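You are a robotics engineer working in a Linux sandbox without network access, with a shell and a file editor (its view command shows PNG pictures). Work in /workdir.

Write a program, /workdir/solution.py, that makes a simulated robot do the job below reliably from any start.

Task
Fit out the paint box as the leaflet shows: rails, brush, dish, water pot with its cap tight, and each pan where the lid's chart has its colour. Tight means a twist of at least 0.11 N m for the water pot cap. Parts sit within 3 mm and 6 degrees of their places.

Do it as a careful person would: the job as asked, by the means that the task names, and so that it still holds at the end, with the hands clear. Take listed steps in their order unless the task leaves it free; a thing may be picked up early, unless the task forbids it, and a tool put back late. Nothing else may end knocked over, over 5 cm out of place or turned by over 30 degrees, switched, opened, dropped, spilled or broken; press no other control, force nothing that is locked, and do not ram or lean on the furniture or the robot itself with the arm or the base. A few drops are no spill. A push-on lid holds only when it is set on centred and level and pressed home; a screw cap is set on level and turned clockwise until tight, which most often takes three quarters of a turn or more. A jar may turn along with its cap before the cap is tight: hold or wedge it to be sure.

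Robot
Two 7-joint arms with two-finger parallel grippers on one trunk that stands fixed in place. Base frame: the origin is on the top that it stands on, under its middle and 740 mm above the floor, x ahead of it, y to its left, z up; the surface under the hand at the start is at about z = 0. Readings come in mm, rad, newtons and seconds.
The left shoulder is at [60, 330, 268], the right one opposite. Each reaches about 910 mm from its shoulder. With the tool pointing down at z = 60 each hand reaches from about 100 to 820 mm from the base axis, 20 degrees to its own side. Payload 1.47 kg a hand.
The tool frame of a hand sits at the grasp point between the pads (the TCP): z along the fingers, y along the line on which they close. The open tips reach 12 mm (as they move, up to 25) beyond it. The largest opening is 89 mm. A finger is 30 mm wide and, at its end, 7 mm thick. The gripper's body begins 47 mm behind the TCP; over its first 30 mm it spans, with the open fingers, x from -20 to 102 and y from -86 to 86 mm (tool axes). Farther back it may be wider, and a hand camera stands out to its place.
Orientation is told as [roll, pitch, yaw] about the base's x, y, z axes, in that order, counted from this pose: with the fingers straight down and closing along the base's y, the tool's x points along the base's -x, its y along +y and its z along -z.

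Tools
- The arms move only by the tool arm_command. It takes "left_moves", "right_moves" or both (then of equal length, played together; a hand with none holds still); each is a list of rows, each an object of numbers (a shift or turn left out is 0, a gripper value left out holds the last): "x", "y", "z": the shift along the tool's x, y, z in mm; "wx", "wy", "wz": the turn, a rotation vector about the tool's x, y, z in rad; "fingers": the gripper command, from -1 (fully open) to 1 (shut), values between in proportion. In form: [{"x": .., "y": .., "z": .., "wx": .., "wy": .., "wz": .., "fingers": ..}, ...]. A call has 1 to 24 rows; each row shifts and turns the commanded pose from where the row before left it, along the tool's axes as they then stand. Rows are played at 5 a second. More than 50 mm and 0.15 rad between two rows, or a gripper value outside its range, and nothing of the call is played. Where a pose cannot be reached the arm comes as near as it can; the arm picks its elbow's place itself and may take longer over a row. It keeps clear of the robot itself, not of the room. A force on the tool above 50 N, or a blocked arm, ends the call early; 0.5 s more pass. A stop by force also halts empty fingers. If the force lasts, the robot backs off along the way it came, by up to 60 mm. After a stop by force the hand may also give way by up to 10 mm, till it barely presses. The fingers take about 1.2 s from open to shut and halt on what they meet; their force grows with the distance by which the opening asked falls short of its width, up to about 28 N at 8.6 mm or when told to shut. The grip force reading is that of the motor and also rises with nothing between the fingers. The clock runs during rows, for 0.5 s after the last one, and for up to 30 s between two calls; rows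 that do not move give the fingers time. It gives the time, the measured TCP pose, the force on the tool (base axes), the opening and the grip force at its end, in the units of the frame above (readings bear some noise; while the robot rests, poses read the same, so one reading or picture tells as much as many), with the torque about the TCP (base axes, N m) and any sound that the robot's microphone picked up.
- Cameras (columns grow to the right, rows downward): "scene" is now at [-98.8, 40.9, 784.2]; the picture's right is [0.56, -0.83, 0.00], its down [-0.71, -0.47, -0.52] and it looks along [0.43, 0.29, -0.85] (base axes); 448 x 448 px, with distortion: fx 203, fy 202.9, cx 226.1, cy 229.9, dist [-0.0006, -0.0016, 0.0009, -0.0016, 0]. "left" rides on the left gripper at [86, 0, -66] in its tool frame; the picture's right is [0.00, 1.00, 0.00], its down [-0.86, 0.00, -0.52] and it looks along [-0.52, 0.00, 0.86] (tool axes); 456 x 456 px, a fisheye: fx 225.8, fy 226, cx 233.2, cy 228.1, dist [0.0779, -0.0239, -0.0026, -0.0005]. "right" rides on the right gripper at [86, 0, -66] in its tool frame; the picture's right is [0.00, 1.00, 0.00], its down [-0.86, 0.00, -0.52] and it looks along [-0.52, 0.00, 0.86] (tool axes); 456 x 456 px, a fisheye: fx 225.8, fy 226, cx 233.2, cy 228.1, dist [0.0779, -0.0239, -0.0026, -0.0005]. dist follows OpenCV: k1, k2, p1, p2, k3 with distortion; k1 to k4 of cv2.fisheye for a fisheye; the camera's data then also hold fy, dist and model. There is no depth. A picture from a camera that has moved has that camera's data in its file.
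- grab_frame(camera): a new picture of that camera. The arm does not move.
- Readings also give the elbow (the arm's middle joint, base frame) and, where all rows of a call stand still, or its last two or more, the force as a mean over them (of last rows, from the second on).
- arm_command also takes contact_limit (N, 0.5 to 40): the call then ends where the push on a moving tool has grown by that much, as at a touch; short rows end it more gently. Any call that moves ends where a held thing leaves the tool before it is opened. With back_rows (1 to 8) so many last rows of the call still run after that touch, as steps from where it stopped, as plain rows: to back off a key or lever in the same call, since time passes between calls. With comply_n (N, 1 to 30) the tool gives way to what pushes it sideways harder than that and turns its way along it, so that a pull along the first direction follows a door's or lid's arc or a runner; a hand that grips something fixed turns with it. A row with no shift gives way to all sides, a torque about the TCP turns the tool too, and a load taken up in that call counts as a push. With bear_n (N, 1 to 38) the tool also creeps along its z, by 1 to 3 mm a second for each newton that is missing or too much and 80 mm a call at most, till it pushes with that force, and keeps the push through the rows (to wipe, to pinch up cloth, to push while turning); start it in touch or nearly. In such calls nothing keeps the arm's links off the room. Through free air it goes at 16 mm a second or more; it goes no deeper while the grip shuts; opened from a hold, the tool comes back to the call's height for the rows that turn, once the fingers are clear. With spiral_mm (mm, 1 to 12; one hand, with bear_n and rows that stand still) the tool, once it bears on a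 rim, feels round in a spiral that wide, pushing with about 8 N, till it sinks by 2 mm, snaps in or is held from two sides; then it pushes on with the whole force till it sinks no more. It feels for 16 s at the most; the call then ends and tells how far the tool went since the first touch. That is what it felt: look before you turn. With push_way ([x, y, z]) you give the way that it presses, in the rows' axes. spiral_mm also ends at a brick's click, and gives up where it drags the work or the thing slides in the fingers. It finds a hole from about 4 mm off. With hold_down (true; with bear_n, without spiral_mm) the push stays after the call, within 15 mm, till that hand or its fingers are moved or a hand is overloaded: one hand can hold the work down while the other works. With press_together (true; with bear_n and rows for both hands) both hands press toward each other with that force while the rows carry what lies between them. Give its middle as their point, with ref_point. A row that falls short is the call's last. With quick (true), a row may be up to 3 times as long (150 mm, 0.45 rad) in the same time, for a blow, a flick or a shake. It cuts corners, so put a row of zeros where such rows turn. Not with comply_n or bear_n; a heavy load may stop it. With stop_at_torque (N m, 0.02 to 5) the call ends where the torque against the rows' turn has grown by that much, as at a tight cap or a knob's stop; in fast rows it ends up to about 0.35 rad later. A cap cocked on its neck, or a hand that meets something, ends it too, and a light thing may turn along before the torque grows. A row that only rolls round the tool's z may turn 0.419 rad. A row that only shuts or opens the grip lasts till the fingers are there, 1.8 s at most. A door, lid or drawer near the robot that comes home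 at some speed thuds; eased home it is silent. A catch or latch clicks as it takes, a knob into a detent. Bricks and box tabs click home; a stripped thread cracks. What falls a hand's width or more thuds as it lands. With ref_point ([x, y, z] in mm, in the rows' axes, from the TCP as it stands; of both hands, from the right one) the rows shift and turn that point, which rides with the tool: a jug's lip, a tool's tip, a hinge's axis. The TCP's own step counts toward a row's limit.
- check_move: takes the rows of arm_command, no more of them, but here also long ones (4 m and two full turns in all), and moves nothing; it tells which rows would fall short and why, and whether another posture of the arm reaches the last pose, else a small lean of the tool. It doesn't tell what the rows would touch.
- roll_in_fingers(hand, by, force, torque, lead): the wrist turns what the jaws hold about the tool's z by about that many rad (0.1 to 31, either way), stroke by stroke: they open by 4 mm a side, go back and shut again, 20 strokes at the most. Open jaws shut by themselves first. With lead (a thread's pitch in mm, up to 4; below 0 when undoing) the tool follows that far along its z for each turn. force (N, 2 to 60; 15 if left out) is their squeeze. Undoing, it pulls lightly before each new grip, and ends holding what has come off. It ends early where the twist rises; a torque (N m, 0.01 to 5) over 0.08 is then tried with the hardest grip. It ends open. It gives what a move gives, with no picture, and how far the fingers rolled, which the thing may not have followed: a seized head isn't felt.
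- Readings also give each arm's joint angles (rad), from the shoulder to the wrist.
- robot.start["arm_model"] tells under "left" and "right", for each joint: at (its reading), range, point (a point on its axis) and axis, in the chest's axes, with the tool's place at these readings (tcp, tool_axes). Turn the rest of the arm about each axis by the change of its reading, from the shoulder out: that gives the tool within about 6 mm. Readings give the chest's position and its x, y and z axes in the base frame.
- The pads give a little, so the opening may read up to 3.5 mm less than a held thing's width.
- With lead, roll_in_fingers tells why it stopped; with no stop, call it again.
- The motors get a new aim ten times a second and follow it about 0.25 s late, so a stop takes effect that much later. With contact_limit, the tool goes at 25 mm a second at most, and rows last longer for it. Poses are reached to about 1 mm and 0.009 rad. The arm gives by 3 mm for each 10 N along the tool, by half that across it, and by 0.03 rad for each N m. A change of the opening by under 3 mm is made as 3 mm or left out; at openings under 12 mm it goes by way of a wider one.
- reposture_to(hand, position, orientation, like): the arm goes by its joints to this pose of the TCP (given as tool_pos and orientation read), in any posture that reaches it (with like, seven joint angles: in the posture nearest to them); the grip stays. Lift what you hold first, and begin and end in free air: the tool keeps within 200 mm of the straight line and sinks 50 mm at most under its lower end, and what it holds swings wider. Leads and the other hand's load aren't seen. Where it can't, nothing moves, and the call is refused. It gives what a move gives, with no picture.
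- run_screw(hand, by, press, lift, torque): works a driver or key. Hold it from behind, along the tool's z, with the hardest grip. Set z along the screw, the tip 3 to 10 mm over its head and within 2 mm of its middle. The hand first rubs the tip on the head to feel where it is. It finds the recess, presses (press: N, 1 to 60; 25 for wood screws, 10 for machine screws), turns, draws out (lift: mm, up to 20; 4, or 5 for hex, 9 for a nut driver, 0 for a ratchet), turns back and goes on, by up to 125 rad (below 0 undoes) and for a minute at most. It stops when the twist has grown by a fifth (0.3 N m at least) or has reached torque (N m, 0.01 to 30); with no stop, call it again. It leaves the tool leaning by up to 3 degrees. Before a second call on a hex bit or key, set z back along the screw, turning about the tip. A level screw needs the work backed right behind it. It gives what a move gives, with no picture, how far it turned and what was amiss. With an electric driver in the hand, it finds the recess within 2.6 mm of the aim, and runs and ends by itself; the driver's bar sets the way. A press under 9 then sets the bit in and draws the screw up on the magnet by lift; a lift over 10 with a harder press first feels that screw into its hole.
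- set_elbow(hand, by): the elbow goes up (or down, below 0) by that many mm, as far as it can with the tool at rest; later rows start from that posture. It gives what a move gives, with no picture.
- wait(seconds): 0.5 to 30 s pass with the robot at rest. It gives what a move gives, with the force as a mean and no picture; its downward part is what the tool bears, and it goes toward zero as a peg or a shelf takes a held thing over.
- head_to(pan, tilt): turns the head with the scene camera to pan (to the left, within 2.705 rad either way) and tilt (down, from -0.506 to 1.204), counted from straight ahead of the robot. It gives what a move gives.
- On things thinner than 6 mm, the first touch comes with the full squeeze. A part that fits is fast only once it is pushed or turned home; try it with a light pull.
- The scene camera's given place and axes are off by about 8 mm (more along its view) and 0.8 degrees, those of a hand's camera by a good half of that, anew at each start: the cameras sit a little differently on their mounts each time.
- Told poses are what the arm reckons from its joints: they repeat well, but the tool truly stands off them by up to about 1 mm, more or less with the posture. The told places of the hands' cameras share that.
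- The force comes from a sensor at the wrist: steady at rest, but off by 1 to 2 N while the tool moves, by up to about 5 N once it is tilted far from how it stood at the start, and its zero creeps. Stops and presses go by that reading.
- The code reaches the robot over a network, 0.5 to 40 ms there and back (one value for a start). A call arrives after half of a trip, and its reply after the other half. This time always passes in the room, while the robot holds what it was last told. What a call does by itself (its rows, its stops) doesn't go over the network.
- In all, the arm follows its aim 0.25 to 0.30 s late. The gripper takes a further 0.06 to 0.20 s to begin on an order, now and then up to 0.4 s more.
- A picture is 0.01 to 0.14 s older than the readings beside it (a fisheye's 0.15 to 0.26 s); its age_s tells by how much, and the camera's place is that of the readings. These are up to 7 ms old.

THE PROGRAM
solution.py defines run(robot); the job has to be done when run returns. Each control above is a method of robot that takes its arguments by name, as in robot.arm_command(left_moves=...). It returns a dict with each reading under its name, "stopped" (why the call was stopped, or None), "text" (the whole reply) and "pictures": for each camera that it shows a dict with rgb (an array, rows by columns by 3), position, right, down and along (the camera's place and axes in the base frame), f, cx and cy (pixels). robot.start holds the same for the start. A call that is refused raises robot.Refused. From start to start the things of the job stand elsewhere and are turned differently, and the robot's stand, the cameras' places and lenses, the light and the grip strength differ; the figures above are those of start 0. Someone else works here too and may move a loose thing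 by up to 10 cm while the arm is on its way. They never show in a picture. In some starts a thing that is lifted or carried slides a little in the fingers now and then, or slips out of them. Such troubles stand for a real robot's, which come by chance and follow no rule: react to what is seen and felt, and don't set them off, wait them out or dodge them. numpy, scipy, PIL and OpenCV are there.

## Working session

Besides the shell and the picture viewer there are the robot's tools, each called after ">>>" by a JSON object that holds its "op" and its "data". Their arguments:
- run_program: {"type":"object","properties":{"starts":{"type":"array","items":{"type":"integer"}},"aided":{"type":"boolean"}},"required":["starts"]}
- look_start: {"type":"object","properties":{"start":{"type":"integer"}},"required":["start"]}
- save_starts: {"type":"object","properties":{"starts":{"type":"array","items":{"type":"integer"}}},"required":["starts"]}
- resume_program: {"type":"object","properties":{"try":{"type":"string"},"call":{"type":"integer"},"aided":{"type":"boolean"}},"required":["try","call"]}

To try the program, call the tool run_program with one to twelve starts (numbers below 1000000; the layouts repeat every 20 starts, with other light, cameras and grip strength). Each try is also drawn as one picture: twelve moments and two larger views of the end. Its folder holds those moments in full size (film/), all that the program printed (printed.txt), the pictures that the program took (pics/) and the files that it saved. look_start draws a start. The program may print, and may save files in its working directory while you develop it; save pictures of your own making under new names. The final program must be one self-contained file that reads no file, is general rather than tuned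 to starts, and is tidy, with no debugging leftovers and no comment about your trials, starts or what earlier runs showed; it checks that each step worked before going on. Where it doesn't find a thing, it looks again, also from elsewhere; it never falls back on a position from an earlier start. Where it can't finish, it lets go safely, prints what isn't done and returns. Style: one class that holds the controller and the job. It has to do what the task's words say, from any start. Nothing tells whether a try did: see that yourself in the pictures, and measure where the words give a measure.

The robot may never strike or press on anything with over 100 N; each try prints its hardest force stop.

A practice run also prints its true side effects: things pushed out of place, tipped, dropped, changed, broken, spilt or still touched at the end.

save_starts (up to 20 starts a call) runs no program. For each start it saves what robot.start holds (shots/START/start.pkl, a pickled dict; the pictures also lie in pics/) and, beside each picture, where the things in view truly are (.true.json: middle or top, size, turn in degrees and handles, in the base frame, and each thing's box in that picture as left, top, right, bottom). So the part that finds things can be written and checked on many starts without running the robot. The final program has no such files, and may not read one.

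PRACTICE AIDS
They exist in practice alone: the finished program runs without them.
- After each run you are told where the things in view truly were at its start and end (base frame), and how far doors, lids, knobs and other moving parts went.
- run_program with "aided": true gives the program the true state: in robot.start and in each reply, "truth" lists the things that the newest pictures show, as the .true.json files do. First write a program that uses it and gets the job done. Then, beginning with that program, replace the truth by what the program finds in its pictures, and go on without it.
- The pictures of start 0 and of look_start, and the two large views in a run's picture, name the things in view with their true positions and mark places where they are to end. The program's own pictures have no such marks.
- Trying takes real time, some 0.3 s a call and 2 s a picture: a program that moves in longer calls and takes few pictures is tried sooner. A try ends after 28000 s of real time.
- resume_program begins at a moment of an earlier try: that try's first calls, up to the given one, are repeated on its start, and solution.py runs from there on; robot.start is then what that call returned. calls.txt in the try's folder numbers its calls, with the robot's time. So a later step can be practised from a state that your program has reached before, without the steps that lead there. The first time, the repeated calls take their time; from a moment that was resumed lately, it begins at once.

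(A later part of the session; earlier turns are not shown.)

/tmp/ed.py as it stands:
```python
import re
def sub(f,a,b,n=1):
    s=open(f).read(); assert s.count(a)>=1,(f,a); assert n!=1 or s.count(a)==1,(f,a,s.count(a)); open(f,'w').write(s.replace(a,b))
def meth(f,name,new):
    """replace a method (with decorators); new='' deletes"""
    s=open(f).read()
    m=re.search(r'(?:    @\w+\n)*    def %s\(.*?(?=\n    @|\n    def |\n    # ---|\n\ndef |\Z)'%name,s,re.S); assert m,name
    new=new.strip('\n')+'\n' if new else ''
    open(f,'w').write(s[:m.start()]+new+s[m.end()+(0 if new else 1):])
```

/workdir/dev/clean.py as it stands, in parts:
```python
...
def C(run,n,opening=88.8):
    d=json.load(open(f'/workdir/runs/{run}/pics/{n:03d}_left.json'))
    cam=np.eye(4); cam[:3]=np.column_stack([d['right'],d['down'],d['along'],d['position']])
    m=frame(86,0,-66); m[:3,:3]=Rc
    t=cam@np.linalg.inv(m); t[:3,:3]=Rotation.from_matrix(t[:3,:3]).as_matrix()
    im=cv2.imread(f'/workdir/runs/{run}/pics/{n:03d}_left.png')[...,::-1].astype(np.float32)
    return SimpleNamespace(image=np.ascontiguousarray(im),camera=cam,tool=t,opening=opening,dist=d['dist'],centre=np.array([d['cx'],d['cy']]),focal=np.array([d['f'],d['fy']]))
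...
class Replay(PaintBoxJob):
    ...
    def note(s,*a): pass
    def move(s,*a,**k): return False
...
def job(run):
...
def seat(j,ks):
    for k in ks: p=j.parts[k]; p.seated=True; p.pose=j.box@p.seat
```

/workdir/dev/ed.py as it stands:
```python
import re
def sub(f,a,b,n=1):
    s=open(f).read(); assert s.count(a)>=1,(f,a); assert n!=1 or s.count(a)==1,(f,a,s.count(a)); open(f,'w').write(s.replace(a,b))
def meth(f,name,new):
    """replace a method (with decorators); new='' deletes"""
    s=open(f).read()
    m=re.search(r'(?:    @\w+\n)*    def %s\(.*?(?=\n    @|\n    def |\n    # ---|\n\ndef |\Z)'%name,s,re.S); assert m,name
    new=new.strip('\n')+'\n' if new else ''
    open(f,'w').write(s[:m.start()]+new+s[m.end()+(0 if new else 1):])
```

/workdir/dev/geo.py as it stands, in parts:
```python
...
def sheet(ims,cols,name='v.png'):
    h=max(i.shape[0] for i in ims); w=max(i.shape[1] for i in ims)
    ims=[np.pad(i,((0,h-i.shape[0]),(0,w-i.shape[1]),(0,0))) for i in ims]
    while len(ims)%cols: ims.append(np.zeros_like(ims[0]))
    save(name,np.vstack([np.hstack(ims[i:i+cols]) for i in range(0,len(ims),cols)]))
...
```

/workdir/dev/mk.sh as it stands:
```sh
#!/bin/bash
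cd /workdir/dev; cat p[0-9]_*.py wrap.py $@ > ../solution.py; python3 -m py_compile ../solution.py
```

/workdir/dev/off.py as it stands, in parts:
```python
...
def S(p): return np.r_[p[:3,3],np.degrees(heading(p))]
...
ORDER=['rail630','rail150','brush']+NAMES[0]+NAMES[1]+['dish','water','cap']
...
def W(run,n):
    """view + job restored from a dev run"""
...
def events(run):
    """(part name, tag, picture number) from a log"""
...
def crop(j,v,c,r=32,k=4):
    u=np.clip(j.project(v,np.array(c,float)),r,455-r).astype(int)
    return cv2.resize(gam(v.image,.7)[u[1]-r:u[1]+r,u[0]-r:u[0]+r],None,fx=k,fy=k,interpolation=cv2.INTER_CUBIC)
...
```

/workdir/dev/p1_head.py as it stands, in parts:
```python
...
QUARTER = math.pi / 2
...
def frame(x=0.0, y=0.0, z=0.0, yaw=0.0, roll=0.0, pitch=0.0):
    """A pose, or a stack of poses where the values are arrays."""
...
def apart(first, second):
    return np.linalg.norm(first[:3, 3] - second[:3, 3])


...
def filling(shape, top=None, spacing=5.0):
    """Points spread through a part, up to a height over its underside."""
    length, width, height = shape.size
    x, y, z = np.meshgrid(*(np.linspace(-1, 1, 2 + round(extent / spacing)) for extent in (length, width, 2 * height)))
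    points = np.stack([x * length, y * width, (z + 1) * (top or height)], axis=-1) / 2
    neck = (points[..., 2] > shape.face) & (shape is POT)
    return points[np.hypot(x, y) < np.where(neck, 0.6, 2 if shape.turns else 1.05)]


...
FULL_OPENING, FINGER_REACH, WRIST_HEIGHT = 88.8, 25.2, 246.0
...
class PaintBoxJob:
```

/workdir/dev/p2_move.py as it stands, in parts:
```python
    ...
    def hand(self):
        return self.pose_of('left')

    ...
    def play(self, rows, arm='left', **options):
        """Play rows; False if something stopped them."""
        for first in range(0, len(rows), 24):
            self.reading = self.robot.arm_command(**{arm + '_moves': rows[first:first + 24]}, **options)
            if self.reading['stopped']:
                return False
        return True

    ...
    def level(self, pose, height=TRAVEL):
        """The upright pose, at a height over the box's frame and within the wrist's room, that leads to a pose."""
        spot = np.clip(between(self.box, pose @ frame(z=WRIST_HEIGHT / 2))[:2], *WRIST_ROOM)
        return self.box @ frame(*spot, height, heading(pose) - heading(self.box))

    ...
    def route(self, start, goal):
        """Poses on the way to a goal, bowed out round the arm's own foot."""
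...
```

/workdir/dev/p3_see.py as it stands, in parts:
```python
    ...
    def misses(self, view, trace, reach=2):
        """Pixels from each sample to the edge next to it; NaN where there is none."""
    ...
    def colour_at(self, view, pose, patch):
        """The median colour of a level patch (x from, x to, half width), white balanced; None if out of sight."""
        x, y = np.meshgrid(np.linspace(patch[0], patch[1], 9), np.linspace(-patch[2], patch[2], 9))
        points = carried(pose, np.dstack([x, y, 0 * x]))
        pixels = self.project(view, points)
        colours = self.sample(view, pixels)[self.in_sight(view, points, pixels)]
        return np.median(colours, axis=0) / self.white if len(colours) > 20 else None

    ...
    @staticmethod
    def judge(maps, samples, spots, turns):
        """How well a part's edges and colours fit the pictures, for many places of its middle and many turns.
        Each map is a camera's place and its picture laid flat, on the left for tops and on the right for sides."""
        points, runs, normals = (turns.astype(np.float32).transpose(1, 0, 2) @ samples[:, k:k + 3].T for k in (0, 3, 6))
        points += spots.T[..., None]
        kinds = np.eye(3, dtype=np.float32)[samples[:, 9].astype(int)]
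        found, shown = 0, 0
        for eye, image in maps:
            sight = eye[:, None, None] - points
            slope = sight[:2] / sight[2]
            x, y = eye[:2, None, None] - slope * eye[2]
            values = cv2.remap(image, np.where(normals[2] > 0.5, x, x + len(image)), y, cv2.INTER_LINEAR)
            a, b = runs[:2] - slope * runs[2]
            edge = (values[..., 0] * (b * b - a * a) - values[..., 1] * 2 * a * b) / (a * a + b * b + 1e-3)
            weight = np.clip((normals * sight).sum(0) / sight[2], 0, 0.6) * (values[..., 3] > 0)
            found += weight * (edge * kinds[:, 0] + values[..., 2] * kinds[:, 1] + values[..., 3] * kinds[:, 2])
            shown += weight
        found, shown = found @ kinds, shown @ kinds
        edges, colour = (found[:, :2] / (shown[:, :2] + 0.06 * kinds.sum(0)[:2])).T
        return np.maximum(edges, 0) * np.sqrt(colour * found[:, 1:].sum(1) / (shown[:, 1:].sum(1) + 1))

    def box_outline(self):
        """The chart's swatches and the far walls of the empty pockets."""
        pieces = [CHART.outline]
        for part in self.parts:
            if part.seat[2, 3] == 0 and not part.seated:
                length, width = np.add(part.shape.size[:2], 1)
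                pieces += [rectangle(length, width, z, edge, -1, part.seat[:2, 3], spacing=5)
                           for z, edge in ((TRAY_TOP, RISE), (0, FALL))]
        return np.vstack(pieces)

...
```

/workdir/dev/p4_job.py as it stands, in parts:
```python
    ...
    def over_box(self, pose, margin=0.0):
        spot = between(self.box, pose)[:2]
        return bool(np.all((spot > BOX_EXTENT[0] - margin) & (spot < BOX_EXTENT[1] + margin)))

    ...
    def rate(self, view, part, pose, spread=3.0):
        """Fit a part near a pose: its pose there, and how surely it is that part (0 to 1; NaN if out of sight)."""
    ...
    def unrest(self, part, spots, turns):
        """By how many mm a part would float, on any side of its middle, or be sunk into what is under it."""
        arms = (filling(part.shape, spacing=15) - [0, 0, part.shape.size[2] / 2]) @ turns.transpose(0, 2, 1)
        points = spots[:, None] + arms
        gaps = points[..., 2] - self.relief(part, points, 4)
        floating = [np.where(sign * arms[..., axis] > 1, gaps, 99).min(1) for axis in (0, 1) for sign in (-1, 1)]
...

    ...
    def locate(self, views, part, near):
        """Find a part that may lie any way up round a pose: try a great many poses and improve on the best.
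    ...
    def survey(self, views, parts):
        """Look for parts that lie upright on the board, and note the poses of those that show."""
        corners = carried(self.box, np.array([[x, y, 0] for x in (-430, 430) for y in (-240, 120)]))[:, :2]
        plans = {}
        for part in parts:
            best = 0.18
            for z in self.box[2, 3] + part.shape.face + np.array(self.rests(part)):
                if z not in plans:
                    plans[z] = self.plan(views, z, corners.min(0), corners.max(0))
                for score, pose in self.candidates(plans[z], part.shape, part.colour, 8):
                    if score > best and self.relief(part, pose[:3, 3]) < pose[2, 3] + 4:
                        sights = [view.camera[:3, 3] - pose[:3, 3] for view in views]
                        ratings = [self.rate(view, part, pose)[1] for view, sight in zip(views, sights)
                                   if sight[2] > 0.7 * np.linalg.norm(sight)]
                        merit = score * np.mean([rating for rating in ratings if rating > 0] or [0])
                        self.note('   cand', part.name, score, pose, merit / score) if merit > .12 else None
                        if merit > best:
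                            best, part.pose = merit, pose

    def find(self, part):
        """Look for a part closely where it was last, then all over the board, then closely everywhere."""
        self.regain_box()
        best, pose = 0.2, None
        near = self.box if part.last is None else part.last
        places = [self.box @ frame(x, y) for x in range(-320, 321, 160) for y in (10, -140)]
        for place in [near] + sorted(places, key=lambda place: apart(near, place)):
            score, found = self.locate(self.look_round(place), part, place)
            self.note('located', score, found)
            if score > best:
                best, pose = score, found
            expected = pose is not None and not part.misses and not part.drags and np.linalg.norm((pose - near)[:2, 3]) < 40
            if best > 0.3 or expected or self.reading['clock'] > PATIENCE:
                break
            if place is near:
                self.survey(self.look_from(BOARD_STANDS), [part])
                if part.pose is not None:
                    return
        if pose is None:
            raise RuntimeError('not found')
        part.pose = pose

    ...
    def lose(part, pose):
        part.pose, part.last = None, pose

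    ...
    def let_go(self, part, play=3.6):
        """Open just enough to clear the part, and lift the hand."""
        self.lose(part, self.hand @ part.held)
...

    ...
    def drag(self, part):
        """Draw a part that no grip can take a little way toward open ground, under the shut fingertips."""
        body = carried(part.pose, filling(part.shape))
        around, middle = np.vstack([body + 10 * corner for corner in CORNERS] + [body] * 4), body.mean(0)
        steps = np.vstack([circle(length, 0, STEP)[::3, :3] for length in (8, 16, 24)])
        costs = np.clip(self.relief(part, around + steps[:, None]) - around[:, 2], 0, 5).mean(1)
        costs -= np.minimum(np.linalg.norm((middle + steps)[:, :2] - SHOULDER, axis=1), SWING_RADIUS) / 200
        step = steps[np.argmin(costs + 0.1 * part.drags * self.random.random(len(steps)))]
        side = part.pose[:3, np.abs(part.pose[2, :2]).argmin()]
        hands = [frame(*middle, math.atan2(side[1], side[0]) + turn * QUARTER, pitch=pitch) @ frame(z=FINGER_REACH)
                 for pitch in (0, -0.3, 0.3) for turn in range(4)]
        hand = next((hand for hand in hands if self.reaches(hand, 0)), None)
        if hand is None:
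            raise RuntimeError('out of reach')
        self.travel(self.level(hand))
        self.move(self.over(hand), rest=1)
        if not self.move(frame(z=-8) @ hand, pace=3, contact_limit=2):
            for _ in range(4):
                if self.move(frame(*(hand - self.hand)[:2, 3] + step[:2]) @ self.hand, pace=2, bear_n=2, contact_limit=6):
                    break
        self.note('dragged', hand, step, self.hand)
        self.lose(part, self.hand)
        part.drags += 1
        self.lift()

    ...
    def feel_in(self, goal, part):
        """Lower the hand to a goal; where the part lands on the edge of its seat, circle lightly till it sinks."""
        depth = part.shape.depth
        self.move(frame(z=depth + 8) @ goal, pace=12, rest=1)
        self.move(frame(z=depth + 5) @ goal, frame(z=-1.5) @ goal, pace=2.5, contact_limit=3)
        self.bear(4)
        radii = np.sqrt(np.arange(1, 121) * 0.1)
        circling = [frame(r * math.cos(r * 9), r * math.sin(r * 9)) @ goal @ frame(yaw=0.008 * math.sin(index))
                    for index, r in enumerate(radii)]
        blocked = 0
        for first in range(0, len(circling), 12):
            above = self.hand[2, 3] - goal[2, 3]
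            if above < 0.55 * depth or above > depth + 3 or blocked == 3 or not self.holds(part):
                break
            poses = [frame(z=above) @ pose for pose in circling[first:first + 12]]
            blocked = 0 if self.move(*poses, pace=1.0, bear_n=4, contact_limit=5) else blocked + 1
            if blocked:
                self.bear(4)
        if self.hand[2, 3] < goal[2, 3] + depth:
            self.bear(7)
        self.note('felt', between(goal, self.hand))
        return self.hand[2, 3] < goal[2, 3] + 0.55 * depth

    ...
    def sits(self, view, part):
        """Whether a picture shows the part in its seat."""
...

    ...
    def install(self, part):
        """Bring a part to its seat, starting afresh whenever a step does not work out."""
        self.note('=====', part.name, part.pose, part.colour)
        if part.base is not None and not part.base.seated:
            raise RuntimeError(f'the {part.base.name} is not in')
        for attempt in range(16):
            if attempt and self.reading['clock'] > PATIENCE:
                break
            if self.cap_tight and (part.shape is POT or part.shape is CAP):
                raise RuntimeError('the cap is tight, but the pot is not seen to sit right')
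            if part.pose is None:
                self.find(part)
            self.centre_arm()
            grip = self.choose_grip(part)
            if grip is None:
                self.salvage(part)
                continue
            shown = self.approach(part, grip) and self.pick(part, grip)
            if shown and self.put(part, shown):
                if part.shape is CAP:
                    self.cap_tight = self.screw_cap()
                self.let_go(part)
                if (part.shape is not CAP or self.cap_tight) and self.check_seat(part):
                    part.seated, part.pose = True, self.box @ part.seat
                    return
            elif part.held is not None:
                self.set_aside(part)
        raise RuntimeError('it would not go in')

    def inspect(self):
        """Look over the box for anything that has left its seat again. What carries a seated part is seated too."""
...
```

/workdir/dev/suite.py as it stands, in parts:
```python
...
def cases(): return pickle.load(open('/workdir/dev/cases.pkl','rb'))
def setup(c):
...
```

```bash
for i in $(seq 56); do [ $(wc -l < /tmp/base.txt) -ge 113 ] && break; sleep 10; done; tail -n +95 /tmp/base.txt | tr '\n' ';'
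```

```text
93 dish 185,310,27 t0>6 e1 s0.55/0.30;94 dish 200,311,24 t8>8 e1 s0.54/0.26;95 black 200,317,27 t90>94 e2 s0.40/0.28;96 black 199,311,27 t90>93 e2 s0.36/0.26;97 rail6 317,724,16 t0>0 e1 s0.50/0.43;98 cap 329,131,14 t180>4 e0 s0.55/0.16;99 cap 406,64,14 t180>1 e1 s0.45/0.24;100 cap 406,75,14 t180>2 e1 s0.45/0.23;101 cap 405,120,14 t0>0 e1 s0.56/0.23;102 cap 406,123,14 t180>3 e2 s0.48/0.16;103 cap 411,102,24 t85>30 e9 s0.24/0.22;104 cap 405,87,14 t0>1 e1 s0.54/0.25;105 yello 341,566,15 t0>0 e1 s0.44/0.26;106 dish 361,125,17 t0>1 e0 s0.51/0.20;107 brown 258,324,19 t0>2 e1 s0.51/0.17;108 brown 321,71,15 t0>0 e2 s0.49/0.17;109 dish 349,332,41 t95>4 e98 s0.00/0.21;110 dish 349,332,41 t95>104 e56 s0.00/0.23;111 dish 199,316,21 t0>8 e6 s0.51/0.35;
```

```bash
cd /workdir/dev; cat > /tmp/a.py <<'E'
from suite import *
CS=cases(); ims=[]
for i in (68,88,103,75,109):
    j,views,p=setup(CS[i]); t=CS[i][3]
    ims+=[crop(j,v,t['centre'],r=50,k=2.4) for v in views]
sheet(ims,4)
E
python3 - < /tmp/a.py
```

```text
(no output)
```

View /workdir/pics/v.png

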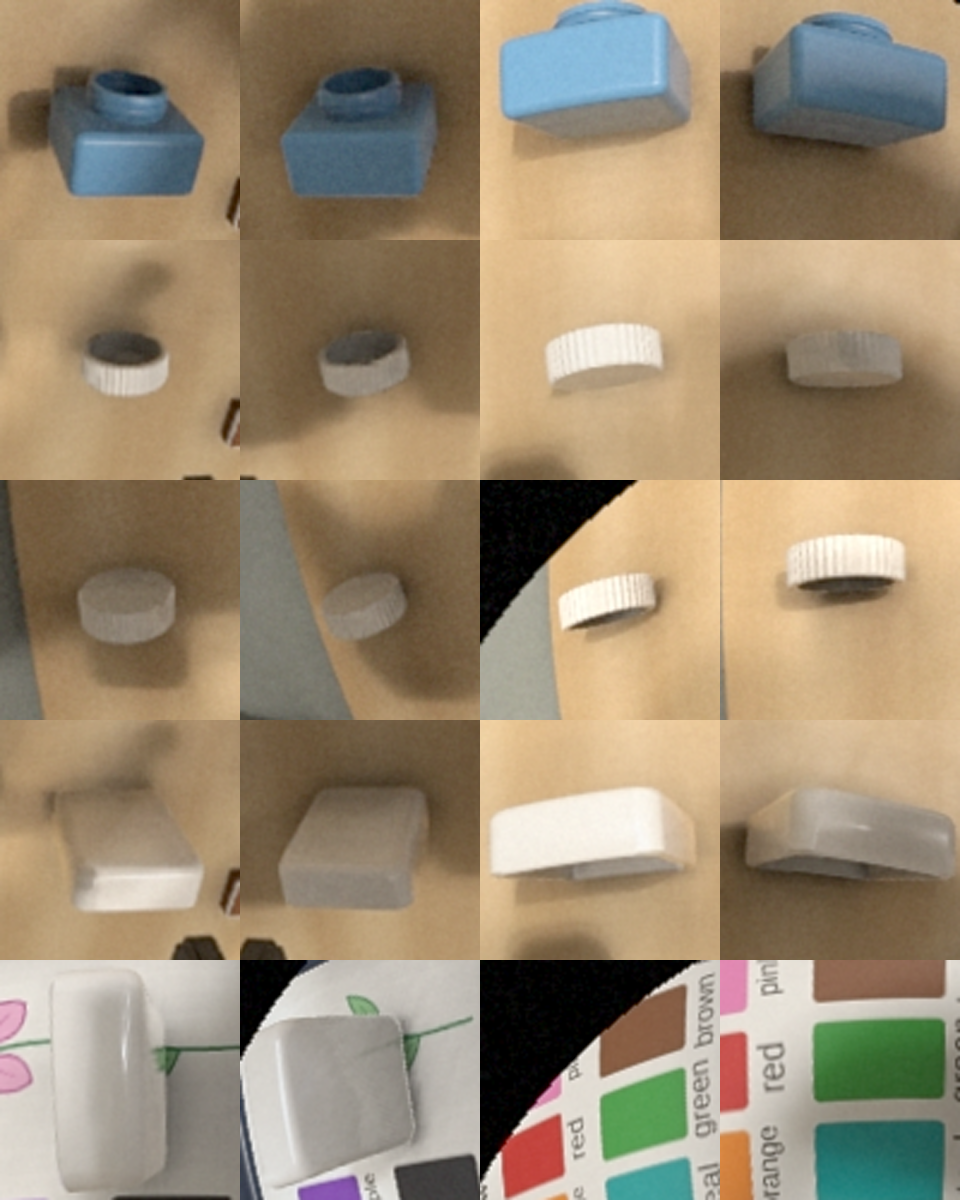

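```bash
cd /workdir/dev; cat > /tmp/a.py <<'E'
from suite import *
import inspect
src=open('p3_see.py').read(); a=src.index('    def judge'); b=src.index('    def box_outline')
import textwrap
exec(textwrap.dedent(src[a:b]).replace('def judge','def terms').replace('return np.maximum(edges, 0) * np.sqrt(colour * found[:, 1:].sum(1) / (shown[:, 1:].sum(1) + 1))','return edges,colour,found[:, 1:].sum(1) / (shown[:, 1:].sum(1) + 1)'))
CS=cases()
def one(i):
    j,views,p=setup(CS[i]); t=CS[i][3]; keep={}
    def jd(maps,samples,spots,turns): keep.update(m=maps,s=samples); return PaintBoxJob.judge(maps,samples,spots,turns)
    j.judge=jd; near=frame(*t['centre'][:2],0,QUARTER)
    R=j.random
    class Rn:
        def __getattr__(s,n): return getattr(R,n)
        def uniform(s,a,b,n): return R.uniform(-8,8,n)
    j.random=Rn()
    s,pose=j.locate(views,p,near); sp,tu,f=j.dbg; k=(f*(np.linalg.norm(sp-t['centre'],axis=1)<7)).argmax()
    corner=np.r_[near[:2,3]-200,j.box[2,3]+15]
    return str((i,t['centre'],sp[k],tu[k][2],round(f[k],2),np.ravel(terms(keep['m'],keep['s'],sp[k:k+1]-corner,tu[k:k+1])),j.unrest(p,sp[k:k+1],tu[k:k+1])))
from multiprocessing import get_context
cv2.setNumThreads(1)
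with get_context('fork').Pool(2) as P: print('\n'.join(P.map(one,(68,88,103,75,109,110,36,9),1)).replace('array','').replace('np.float64',''))
E
python3 - < /tmp/a.py
```

```text
(68, [328.0, 152.0, 29.0], ([327.67, 152.67,  28.79]), ([ 1.  , -0.  , -0.05]), np.float32(0.22), ([0.48, 0.49, 0.52], dtype=float32), ([0.23]))
(88, [325.0, 153.0, 24.0], ([323.91, 152.97,  21.03]), ([ 0.03, -1.  , -0.04]), np.float32(0.22), ([0.49, 0.8 , 0.84], dtype=float32), ([7.06]))
(103, [411.0, 102.0, 24.0], ([410.58, 103.59,  21.6 ]), ([1.  , 0.02, 0.03]), np.float32(0.19), ([0.48, 0.72, 0.75], dtype=float32), ([7.82]))
(75, [328.0, 150.0, 34.0], ([327.61, 150.15,  34.63]), ([-1.  , -0.  ,  0.01]), np.float32(0.27), ([0.42, 0.71, 0.75], dtype=float32), ([0.51]))
(109, [349, 332, 41], ([350.86, 333.1 ,  42.37]), ([ 0.15, -0.85,  0.5 ]), np.float32(0.14), ([0.28, 0.76, 0.83], dtype=float32), ([1.92]))
(110, [349, 332, 41], ([349.58, 333.75,  45.33]), ([1.  , 0.05, 0.03]), np.float32(0.13), ([0.34, 0.59, 0.63], dtype=float32), ([0.46]))
(36, [410.0, 170.0, 24.0], ([409.26, 171.  ,  24.08]), ([-0.09, -0.  ,  1.  ]), np.float32(0.3), ([0.57, 0.54, 0.57], dtype=float32), ([1.01]))
(9, [406.0, 187.0, 24.0], ([405.5 , 187.01,  23.56]), ([-0.01, -0.01,  1.  ]), np.float32(0.42), ([0.61, 0.67, 0.7 ], dtype=float32), ([0.19]))
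```

```bash
cd /workdir/dev; sed -i 's/2 if shape.turns else 1.05)/2 if shape.turns else 1.06)/' p1_head.py; cat > /tmp/a.py <<'E'
from suite import *
CS=cases()
for i in (68,36,9,43,66,67,28,37):
    j,views,p=setup(CS[i]); t=CS[i][3]; c=np.array(t['centre'],float)
    top=c[2]+(20 if t['tilt']==90 else 4.5 if t['tilt']<20 else 14.5)
    print(i,j.white.round(),[None if (a:=j.colour_at(v,frame(*c[:2],top),(-12,12,12))) is None else np.round(a,2).tolist() for v in views])
E
python3 - < /tmp/a.py | sed -E 's/(\.[0-9]{2})[0-9]+/\1/g'
```

```text
68 [234. 219. 196.] [[0.22, 0.34, 0.49], [0.19, 0.3, 0.41], [0.45, 0.75, 1.06], [0.32, 0.45, 0.6]]
36 [216. 212. 198.] [[0.06, 0.14, 0.22], [0.13, 0.23, 0.33], None, [0.26, 0.44, 0.65]]
9 [234. 218. 195.] [[0.1, 0.17, 0.24], [0.13, 0.21, 0.29], [0.32, 0.54, 0.78], [0.15, 0.28, 0.41]]
43 [216. 212. 198.] [None, [0.19, 0.34, 0.53], [0.14, 0.27, 0.43], [0.12, 0.2, 0.27]]
66 [234. 219. 196.] [[0.39, 0.58, 0.79], [0.14, 0.23, 0.31], [0.29, 0.5, 0.72], [0.2, 0.31, 0.43]]
67 [234. 219. 196.] [[0.44, 0.61, 0.82], [0.19, 0.31, 0.43], None, None]
28 [254. 249. 226.] [[0.16, 0.25, 0.36], [0.11, 0.18, 0.25], [0.17, 0.31, 0.47], [0.56, 0.6, 0.67]]
37 [216. 212. 198.] [[0.32, 0.39, 0.49], [0.04, 0.1, 0.14], None, None]
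```

```bash
cd /workdir/dev; cat > /tmp/a.py <<'E'
from clean import *
run='032_start47'; j=job(run); seat(j,list(range(13))+[14,15]); d=j.parts[13]; d.pose=None
j.note=lambda *a: print('    ',*[S(x) if getattr(x,'shape',0)==(4,4) else np.round(x,2) if not isinstance(x,str) else x for x in a])
j.survey([C(run,n) for n in (466,468,470,472)],[d])
j.box[2,3]+=.01; j.box[2,3]=12.8
for z in (12.7,12.8,12.9):
    j.box[2,3]=z; d.pose=None; j.survey([C(run,n) for n in (466,468,470,472)],[d])
for n in (446,448,450,459): j.sits(C(run,n),d)
# empty seats in wrapper runs
import collections
R=collections.defaultdict(list)
for s in (50,52,54,57,58,59,60):
    run=f'035_start{s}'
    for part,tag,n in events(run):
        if tag=='sits':
            j,v=W(run,n)
            for k,p in enumerate(j.parts):
                if not p.seated and p.name!=part and p.held is None and apart(j.box@p.seat,j.hand)<100:
                    pose,su=j.rate(v,p,j.box@p.seat,4)
                    R[ORDER[k]].append(su*(apart(pose,j.box@p.seat)<2.4))
for k,a in R.items(): print(k,len(a),np.sort(np.nan_to_num(a))[-3:])
E
python3 - < /tmp/a.py
```

```text
        cand dish 0.48 [200.11 309.57   9.    86.93] 0.46
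        cand dish 0.48 [200.11 310.57   8.7   86.93] 0.44
        cand dish 0.48 [200.11 309.57   8.9   86.93] 0.46
     sits [ 0.44 -3.26 -0.   -0.   -0.   -0.02] 0.35 dish
     sits [-1.98 -2.26  0.    0.   -0.   -0.03] 0.35 dish
     sits [ 2.61 -1.64 -0.   -0.   -0.   -0.  ] 0.65 dish
     sits [ 2.25 -1.8  -0.   -0.    0.   -0.01] 0.62 dish
rail150 7 [0. 0. 0.]
brush 14 [0.01 0.01 0.01]
purple 14 [0. 0. 0.]
pink 28 [0.02 0.02 0.02]
red 35 [0. 0. 0.]
orange 38 [0. 0. 0.]
yellow 34 [0. 0. 0.]
brown 50 [0. 0. 0.]
green 60 [0. 0. 0.]
teal 65 [0.   0.   0.01]
black 29 [0.76 0.81 0.88]
blue 51 [0. 0. 0.]
water 40 [0.09 0.12 0.17]
cap 61 [0.3  0.39 0.5 ]
dish 7 [0. 0. 0.]
```

```bash
cd /workdir/dev; cat > /tmp/a.py <<'E'
from ed import *
f='p4_job.py'
sub(f,'pose[:3, 3]) < pose[2, 3] + 4:','pose[:3, 3]) < pose[2, 3] + 2 and not self.over_box(pose):')
sub(f,"best, pose = 0.2, None","best, pose = 0.15, None")
sub(f,"expected = pose is not None and not part.misses and not part.drags and np.linalg.norm((pose - near)[:2, 3]) < 40","expected = best > 0.2 and not part.misses and not part.drags and math.dist(pose[:2, 3], near[:2, 3]) < 40")
sub(f,'''        if not self.move(frame(z=-8) @ hand, pace=3, contact_limit=2):
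            for _ in range(4):
                if self.move(frame(*(hand - self.hand)[:2, 3] + step[:2]) @ self.hand, pace=2, bear_n=2, contact_limit=6):
                    break
''','''        if self.move(frame(z=-8) @ hand, pace=3, contact_limit=2):
            part.misses.append(middle)
        else:
            for _ in range(4):
                pull = frame(*(hand - self.hand)[:2, 3] + step[:2])
                if self.move(pull @ self.hand, pace=2, bear_n=2, contact_limit=6):
                    break
''')
sub(f,"return self.hand[2, 3] < goal[2, 3] + 0.55 * depth","return -3.5 < self.hand[2, 3] - goal[2, 3] < 0.55 * depth")
sub(f,'''        if part.base is not None and not part.base.seated:
            raise RuntimeError(f'the {part.base.name} is not in')
        for attempt in range(16):
            if attempt and self.reading['clock'] > PATIENCE:
                break
''','''        for attempt in range(16):
            if attempt and self.reading['clock'] > PATIENCE:
                break
            if part.base is not None and part.jams > 1:
                self.inspect()
            if part.base is not None and not part.base.seated:
                raise RuntimeError(f'the {part.base.name} is not in')
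''')
E
python3 - < /tmp/a.py; cat > x_drop.py <<'E'


PATIENCE, LIMIT = 5000.0, 2700
DROPS = {'dish': 2, 'water pot': 3, 'cap': 3}


class Dropper(Dev):
    left, armed, rnd = dict(DROPS), False, np.random.default_rng()

    def put(self, part, shown):
        self.armed = self.left.get(part.name, 0) > 0
        return super().put(part, shown)

    def carry(self, part, goal):
        if not self.armed:
            return super().carry(part, goal)
        self.armed = False
        self.left[part.name] -= 1
        way = self.route(self.hand, self.level(goal))
        rows = self.rows(self.hand, way, 45) + [{}] * 3
        k = self.rnd.integers(0, len(rows) - 4)
        rows[k] = dict(rows[k], fingers=1 - 2 * (self.opening + 20) / FULL_OPENING)
        self.play(rows[:k + 4])
        reached = np.argmin([apart(self.hand, pose) for pose in way])
        dropped = way[max(reached - 2, 0)] @ part.held
        self.note('DROP', dropped)
        self.let_go(part)
        self.lose(part, dropped)
        return False


def run(robot):
    Dropper(robot).run()
E
./mk.sh x_drop.py
```

```text
(no output)
```

>>> {"op": "run_program", "data": {"starts": [61,62,63,64,65,66], "aided": true}}

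```text
start 61: the program ran to its end; ended at 1572 s after 950 calls; force stops 0; side effects: none; picture: runs/036_start61/film.png
truly, at the start (base frame, mm): pan rail middle [328.0, 630.0, 16.0], turned -90.0 degrees; pan rail middle [328.0, 150.0, 16.0], turned -90.0 degrees; yellow paint pan middle [255.0, 590.0, 15.0], turned -90.0 degrees; orange paint pan middle [190.0, 100.0, 15.0], turned -90.0 degrees; red paint pan middle [190.0, 620.0, 15.0], turned -90.0 degrees; pink paint pan middle [255.0, 130.0, 15.0], turned -90.0 degrees; purple paint pan middle [190.0, 220.0, 15.0], turned -90.0 degrees; blue paint pan middle [255.0, 650.0, 15.0], turned -90.0 degrees; teal paint pan middle [190.0, 160.0, 15.0], turned -90.0 degrees; green paint pan middle [190.0, 560.0, 15.0], turned -90.0 degrees; brown paint pan middle [255.0, 190.0, 15.0], turned -90.0 degrees; black paint pan middle [190.0, 680.0, 15.0], turned -90.0 degrees; red travel brush middle [400.0, 630.0, 23.0], turned -90.0 degrees; square mixing dish middle [405.0, 75.0, 17.0], turned -90.0 degrees; square water pot middle [405.0, 200.0, 24.0], turned -90.0 degrees; water pot cap middle [405.0, 140.0, 14.0], turned -90.0 degrees
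truly, at the end (base frame, mm): pan rail middle [300.0, 424.0, 20.0], turned -89.0 degrees; pan rail middle [239.0, 422.0, 20.0], turned -89.0 degrees; yellow paint pan middle [299.0, 478.0, 29.0], turned -89.0 degrees; orange paint pan middle [299.0, 452.0, 29.0], turned 91.0 degrees; red paint pan middle [300.0, 424.0, 29.0], turned -89.0 degrees; pink paint pan middle [300.0, 397.0, 29.0], turned -89.0 degrees; purple paint pan middle [301.0, 370.0, 29.0], turned -89.0 degrees; blue paint pan middle [237.0, 477.0, 29.0], turned -89.0 degrees; teal paint pan middle [238.0, 450.0, 29.0], turned -89.0 degrees; green paint pan middle [239.0, 423.0, 29.0], turned -89.0 degrees; brown paint pan middle [239.0, 396.0, 29.0], turned -89.0 degrees; black paint pan middle [240.0, 369.0, 29.0], turned -89.0 degrees; red travel brush middle [270.0, 423.0, 33.0], turned -89.0 degrees; square mixing dish middle [242.0, 315.0, 21.0], turned -89.0 degrees; square water pot middle [301.0, 316.0, 28.0], turned 91.0 degrees; water pot cap middle [301.0, 316.0, 39.0], turned 89.0 degrees
The paint box is fitted out and the cap is tight.

start 62: the program ran to its end; ended at 1148 s after 690 calls; force stops 0; side effects: none; picture: runs/036_start62/film.png
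truly, at the start (base frame, mm): pan rail middle [328.0, 630.0, 16.0], turned -90.0 degrees; pan rail middle [328.0, 150.0, 16.0], turned -90.0 degrees; yellow paint pan middle [255.0, 590.0, 15.0], turned -90.0 degrees; orange paint pan middle [190.0, 100.0, 15.0], turned -90.0 degrees; red paint pan middle [190.0, 620.0, 15.0], turned -90.0 degrees; pink paint pan middle [255.0, 130.0, 15.0], turned -90.0 degrees; purple paint pan middle [190.0, 220.0, 15.0], turned -90.0 degrees; blue paint pan middle [255.0, 650.0, 15.0], turned -90.0 degrees; teal paint pan middle [190.0, 160.0, 15.0], turned -90.0 degrees; green paint pan middle [190.0, 560.0, 15.0], turned -90.0 degrees; brown paint pan middle [255.0, 190.0, 15.0], turned -90.0 degrees; black paint pan middle [190.0, 680.0, 15.0], turned -90.0 degrees; red travel brush middle [400.0, 630.0, 23.0], turned -90.0 degrees; square mixing dish middle [405.0, 75.0, 17.0], turned -90.0 degrees; square water pot middle [405.0, 200.0, 24.0], turned -90.0 degrees; water pot cap middle [405.0, 140.0, 14.0], turned -90.0 degrees
truly, at the end (base frame, mm): pan rail middle [259.0, 424.0, 20.0], turned -90.0 degrees; pan rail middle [199.0, 424.0, 20.0], turned -90.0 degrees; yellow paint pan middle [258.0, 479.0, 29.0], turned -90.0 degrees; orange paint pan middle [259.0, 451.0, 29.0], turned -90.0 degrees; red paint pan middle [259.0, 424.0, 29.0], turned -90.0 degrees; pink paint pan middle [259.0, 397.0, 29.0], turned -90.0 degrees; purple paint pan middle [259.0, 370.0, 29.0], turned -90.0 degrees; blue paint pan middle [199.0, 478.0, 29.0], turned -90.0 degrees; teal paint pan middle [199.0, 451.0, 29.0], turned -90.0 degrees; green paint pan middle [199.0, 425.0, 29.0], turned -90.0 degrees; brown paint pan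 middle [199.0, 397.0, 29.0], turned -90.0 degrees; black paint pan middle [199.0, 370.0, 29.0], turned -90.0 degrees; red travel brush middle [229.0, 424.0, 33.0], turned -90.0 degrees; square mixing dish middle [200.0, 316.0, 21.0], turned -90.0 degrees; square water pot middle [258.0, 316.0, 28.0], turned -180.0 degrees; water pot cap middle [258.0, 316.0, 39.0], turned -8.0 degrees
truly, parts that move: paint box lid turns from 0 (shut) to 180 (open) degrees: 180 at the start, 180 to 180 on the way, 180 at the end
The paint box is fitted out and the cap is tight.

start 63: the program ran to its end; ended at 1055 s after 658 calls; force stops 0; side effects: none; picture: runs/036_start63/film.png
truly, at the start (base frame, mm): pan rail middle [328.0, 630.0, 16.0], turned -90.0 degrees; pan rail middle [328.0, 150.0, 16.0], turned -90.0 degrees; yellow paint pan middle [255.0, 590.0, 15.0], turned -90.0 degrees; orange paint pan middle [190.0, 100.0, 15.0], turned -90.0 degrees; red paint pan middle [190.0, 620.0, 15.0], turned -90.0 degrees; pink paint pan middle [255.0, 130.0, 15.0], turned -90.0 degrees; purple paint pan middle [190.0, 220.0, 15.0], turned -90.0 degrees; blue paint pan middle [255.0, 650.0, 15.0], turned -90.0 degrees; teal paint pan middle [190.0, 160.0, 15.0], turned -90.0 degrees; green paint pan middle [190.0, 560.0, 15.0], turned -90.0 degrees; brown paint pan middle [255.0, 190.0, 15.0], turned -90.0 degrees; black paint pan middle [190.0, 680.0, 15.0], turned -90.0 degrees; red travel brush middle [400.0, 630.0, 23.0], turned -90.0 degrees; square mixing dish middle [405.0, 75.0, 17.0], turned -90.0 degrees; square water pot middle [405.0, 200.0, 24.0], turned -90.0 degrees; water pot cap middle [405.0, 140.0, 14.0], turned -90.0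 degrees
truly, at the end (base frame, mm): pan rail middle [259.0, 424.0, 20.0], turned -90.0 degrees; pan rail middle [198.0, 424.0, 20.0], turned -90.0 degrees; yellow paint pan middle [259.0, 478.0, 29.0], turned -90.0 degrees; orange paint pan middle [259.0, 451.0, 29.0], turned -90.0 degrees; red paint pan middle [259.0, 424.0, 29.0], turned -90.0 degrees; pink paint pan middle [259.0, 397.0, 29.0], turned -90.0 degrees; purple paint pan middle [259.0, 370.0, 29.0], turned -91.0 degrees; blue paint pan middle [199.0, 478.0, 29.0], turned -90.0 degrees; teal paint pan middle [198.0, 451.0, 29.0], turned -90.0 degrees; green paint pan middle [199.0, 424.0, 29.0], turned -91.0 degrees; brown paint pan middle [198.0, 397.0, 29.0], turned -90.0 degrees; black paint pan middle [198.0, 370.0, 29.0], turned -90.0 degrees; red travel brush middle [228.0, 424.0, 33.0], turned -91.0 degrees; square mixing dish middle [199.0, 317.0, 21.0], turned -90.0 degrees; square water pot middle [257.0, 316.0, 28.0], turned 1.0 degrees; water pot cap middle [257.0, 316.0, 39.0], turned 63.0 degrees
truly, parts that move: paint box lid turns from 0 (shut) to 180 (open) degrees: 180 at the start, 180 to 180 on the way, 180 at the end
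The paint box is fitted out and the cap is tight.

start 64: the program ran to its end; ended at 996 s after 654 calls; force stops 0; side effects: none; picture: runs/036_start64/film.png
truly, at the start (base frame, mm): pan rail middle [328.0, 630.0, 16.0], turned -90.0 degrees; pan rail middle [328.0, 150.0, 16.0], turned -90.0 degrees; yellow paint pan middle [255.0, 590.0, 15.0], turned -90.0 degrees; orange paint pan middle [190.0, 100.0, 15.0], turned -90.0 degrees; red paint pan middle [190.0, 620.0, 15.0], turned -90.0 degrees; pink paint pan middle [255.0, 130.0, 15.0], turned -90.0 degrees; purple paint pan middle [190.0, 220.0, 15.0], turned -90.0 degrees; blue paint pan middle [255.0, 650.0, 15.0], turned -90.0 degrees; teal paint pan middle [190.0, 160.0, 15.0], turned -90.0 degrees; green paint pan middle [190.0, 560.0, 15.0], turned -90.0 degrees; brown paint pan middle [255.0, 190.0, 15.0], turned -90.0 degrees; black paint pan middle [190.0, 680.0, 15.0], turned -90.0 degrees; red travel brush middle [400.0, 630.0, 23.0], turned -90.0 degrees; square mixing dish middle [405.0, 75.0, 17.0], turned -90.0 degrees; square water pot middle [405.0, 200.0, 24.0], turned -90.0 degrees; water pot cap middle [405.0, 140.0, 14.0], turned -90.0 degrees
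truly, at the end (base frame, mm): pan rail middle [258.0, 425.0, 20.0], turned -90.0 degrees; pan rail middle [198.0, 425.0, 20.0], turned -90.0 degrees; yellow paint pan middle [259.0, 479.0, 29.0], turned -90.0 degrees; orange paint pan middle [258.0, 452.0, 29.0], turned -90.0 degrees; red paint pan middle [258.0, 425.0, 29.0], turned -90.0 degrees; pink paint pan middle [258.0, 398.0, 29.0], turned -90.0 degrees; purple paint pan middle [258.0, 371.0, 29.0], turned -90.0 degrees; blue paint pan middle [199.0, 479.0, 29.0], turned -90.0 degrees; teal paint pan middle [198.0, 452.0, 29.0], turned -90.0 degrees; green paint pan middle [198.0, 425.0, 29.0], turned -90.0 degrees; brown paint pan middle [198.0, 398.0, 29.0], turned -90.0 degrees; black paint pan middle [198.0, 371.0, 29.0], turned -90.0 degrees; red travel brush middle [228.0, 424.0, 33.0], turned -91.0 degrees; square mixing dish middle [200.0, 317.0, 21.0], turned -90.0 degrees; square water pot middle [257.0, 317.0, 28.0], turned 1.0 degrees; water pot cap middle [257.0, 317.0, 39.0], turned 127.0 degrees
The paint box is fitted out and the cap is tight.

start 65: the program ran to its end; ended at 1172 s after 719 calls; force stops 0; side effects: none; picture: runs/036_start65/film.png
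truly, at the start (base frame, mm): pan rail middle [328.0, 630.0, 16.0], turned -90.0 degrees; pan rail middle [328.0, 150.0, 16.0], turned -90.0 degrees; yellow paint pan middle [255.0, 590.0, 15.0], turned -90.0 degrees; orange paint pan middle [190.0, 100.0, 15.0], turned -90.0 degrees; red paint pan middle [190.0, 620.0, 15.0], turned -90.0 degrees; pink paint pan middle [255.0, 130.0, 15.0], turned -90.0 degrees; purple paint pan middle [190.0, 220.0, 15.0], turned -90.0 degrees; blue paint pan middle [255.0, 650.0, 15.0], turned -90.0 degrees; teal paint pan middle [190.0, 160.0, 15.0], turned -90.0 degrees; green paint pan middle [190.0, 560.0, 15.0], turned -90.0 degrees; brown paint pan middle [255.0, 190.0, 15.0], turned -90.0 degrees; black paint pan middle [190.0, 680.0, 15.0], turned -90.0 degrees; red travel brush middle [400.0, 630.0, 23.0], turned -90.0 degrees; square mixing dish middle [405.0, 75.0, 17.0], turned -90.0 degrees; square water pot middle [405.0, 200.0, 24.0], turned -90.0 degrees; water pot cap middle [405.0, 140.0, 14.0], turned -90.0 degrees
truly, at the end (base frame, mm): pan rail middle [259.0, 424.0, 20.0], turned -90.0 degrees; pan rail middle [199.0, 425.0, 20.0], turned -90.0 degrees; yellow paint pan middle [259.0, 479.0, 29.0], turned -90.0 degrees; orange paint pan middle [259.0, 452.0, 29.0], turned -91.0 degrees; red paint pan middle [259.0, 425.0, 29.0], turned -90.0 degrees; pink paint pan middle [259.0, 397.0, 29.0], turned -90.0 degrees; purple paint pan middle [259.0, 370.0, 29.0], turned -90.0 degrees; blue paint pan middle [199.0, 479.0, 29.0], turned -90.0 degrees; teal paint pan middle [199.0, 452.0, 29.0], turned -90.0 degrees; green paint pan middle [199.0, 425.0, 29.0], turned -91.0 degrees; brown paint pan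 middle [198.0, 398.0, 29.0], turned -90.0 degrees; black paint pan middle [198.0, 371.0, 29.0], turned -90.0 degrees; red travel brush middle [229.0, 425.0, 33.0], turned -91.0 degrees; square mixing dish middle [199.0, 317.0, 21.0], turned -90.0 degrees; square water pot middle [257.0, 316.0, 28.0], turned -89.0 degrees; water pot cap middle [257.0, 316.0, 39.0], turned 29.0 degrees
truly, parts that move: paint box lid turns from 0 (shut) to 180 (open) degrees: 180 at the start, 180 to 180 on the way, 180 at the end
The paint box is fitted out and the cap is tight.

start 66: the program ran to its end; ended at 1116 s after 685 calls; force stops 0; side effects: none; picture: runs/036_start66/film.png
truly, at the start (base frame, mm): pan rail middle [328.0, 630.0, 16.0], turned -90.0 degrees; pan rail middle [328.0, 150.0, 16.0], turned -90.0 degrees; yellow paint pan middle [255.0, 590.0, 15.0], turned -90.0 degrees; orange paint pan middle [190.0, 100.0, 15.0], turned -90.0 degrees; red paint pan middle [190.0, 620.0, 15.0], turned -90.0 degrees; pink paint pan middle [255.0, 130.0, 15.0], turned -90.0 degrees; purple paint pan middle [190.0, 220.0, 15.0], turned -90.0 degrees; blue paint pan middle [255.0, 650.0, 15.0], turned -90.0 degrees; teal paint pan middle [190.0, 160.0, 15.0], turned -90.0 degrees; green paint pan middle [190.0, 560.0, 15.0], turned -90.0 degrees; brown paint pan middle [255.0, 190.0, 15.0], turned -90.0 degrees; black paint pan middle [190.0, 680.0, 15.0], turned -90.0 degrees; red travel brush middle [400.0, 630.0, 23.0], turned -90.0 degrees; square mixing dish middle [405.0, 75.0, 17.0], turned -90.0 degrees; square water pot middle [405.0, 200.0, 24.0], turned -90.0 degrees; water pot cap middle [405.0, 140.0, 14.0], turned -90.0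 degrees
truly, at the end (base frame, mm): pan rail middle [198.0, 425.0, 20.0], turned -90.0 degrees; pan rail middle [259.0, 425.0, 20.0], turned -90.0 degrees; yellow paint pan middle [259.0, 479.0, 29.0], turned -90.0 degrees; orange paint pan middle [259.0, 452.0, 29.0], turned -90.0 degrees; red paint pan middle [259.0, 425.0, 29.0], turned -90.0 degrees; pink paint pan middle [259.0, 398.0, 29.0], turned -90.0 degrees; purple paint pan middle [259.0, 371.0, 29.0], turned -90.0 degrees; blue paint pan middle [198.0, 479.0, 29.0], turned -91.0 degrees; teal paint pan middle [198.0, 452.0, 29.0], turned -90.0 degrees; green paint pan middle [198.0, 425.0, 29.0], turned -90.0 degrees; brown paint pan middle [198.0, 398.0, 29.0], turned -90.0 degrees; black paint pan middle [197.0, 371.0, 29.0], turned -90.0 degrees; red travel brush middle [229.0, 425.0, 33.0], turned -90.0 degrees; square mixing dish middle [199.0, 317.0, 21.0], turned -90.0 degrees; square water pot middle [257.0, 316.0, 28.0], turned -180.0 degrees; water pot cap middle [257.0, 316.0, 39.0], turned -13.0 degrees
The paint box is fitted out and the cap is tight.
```

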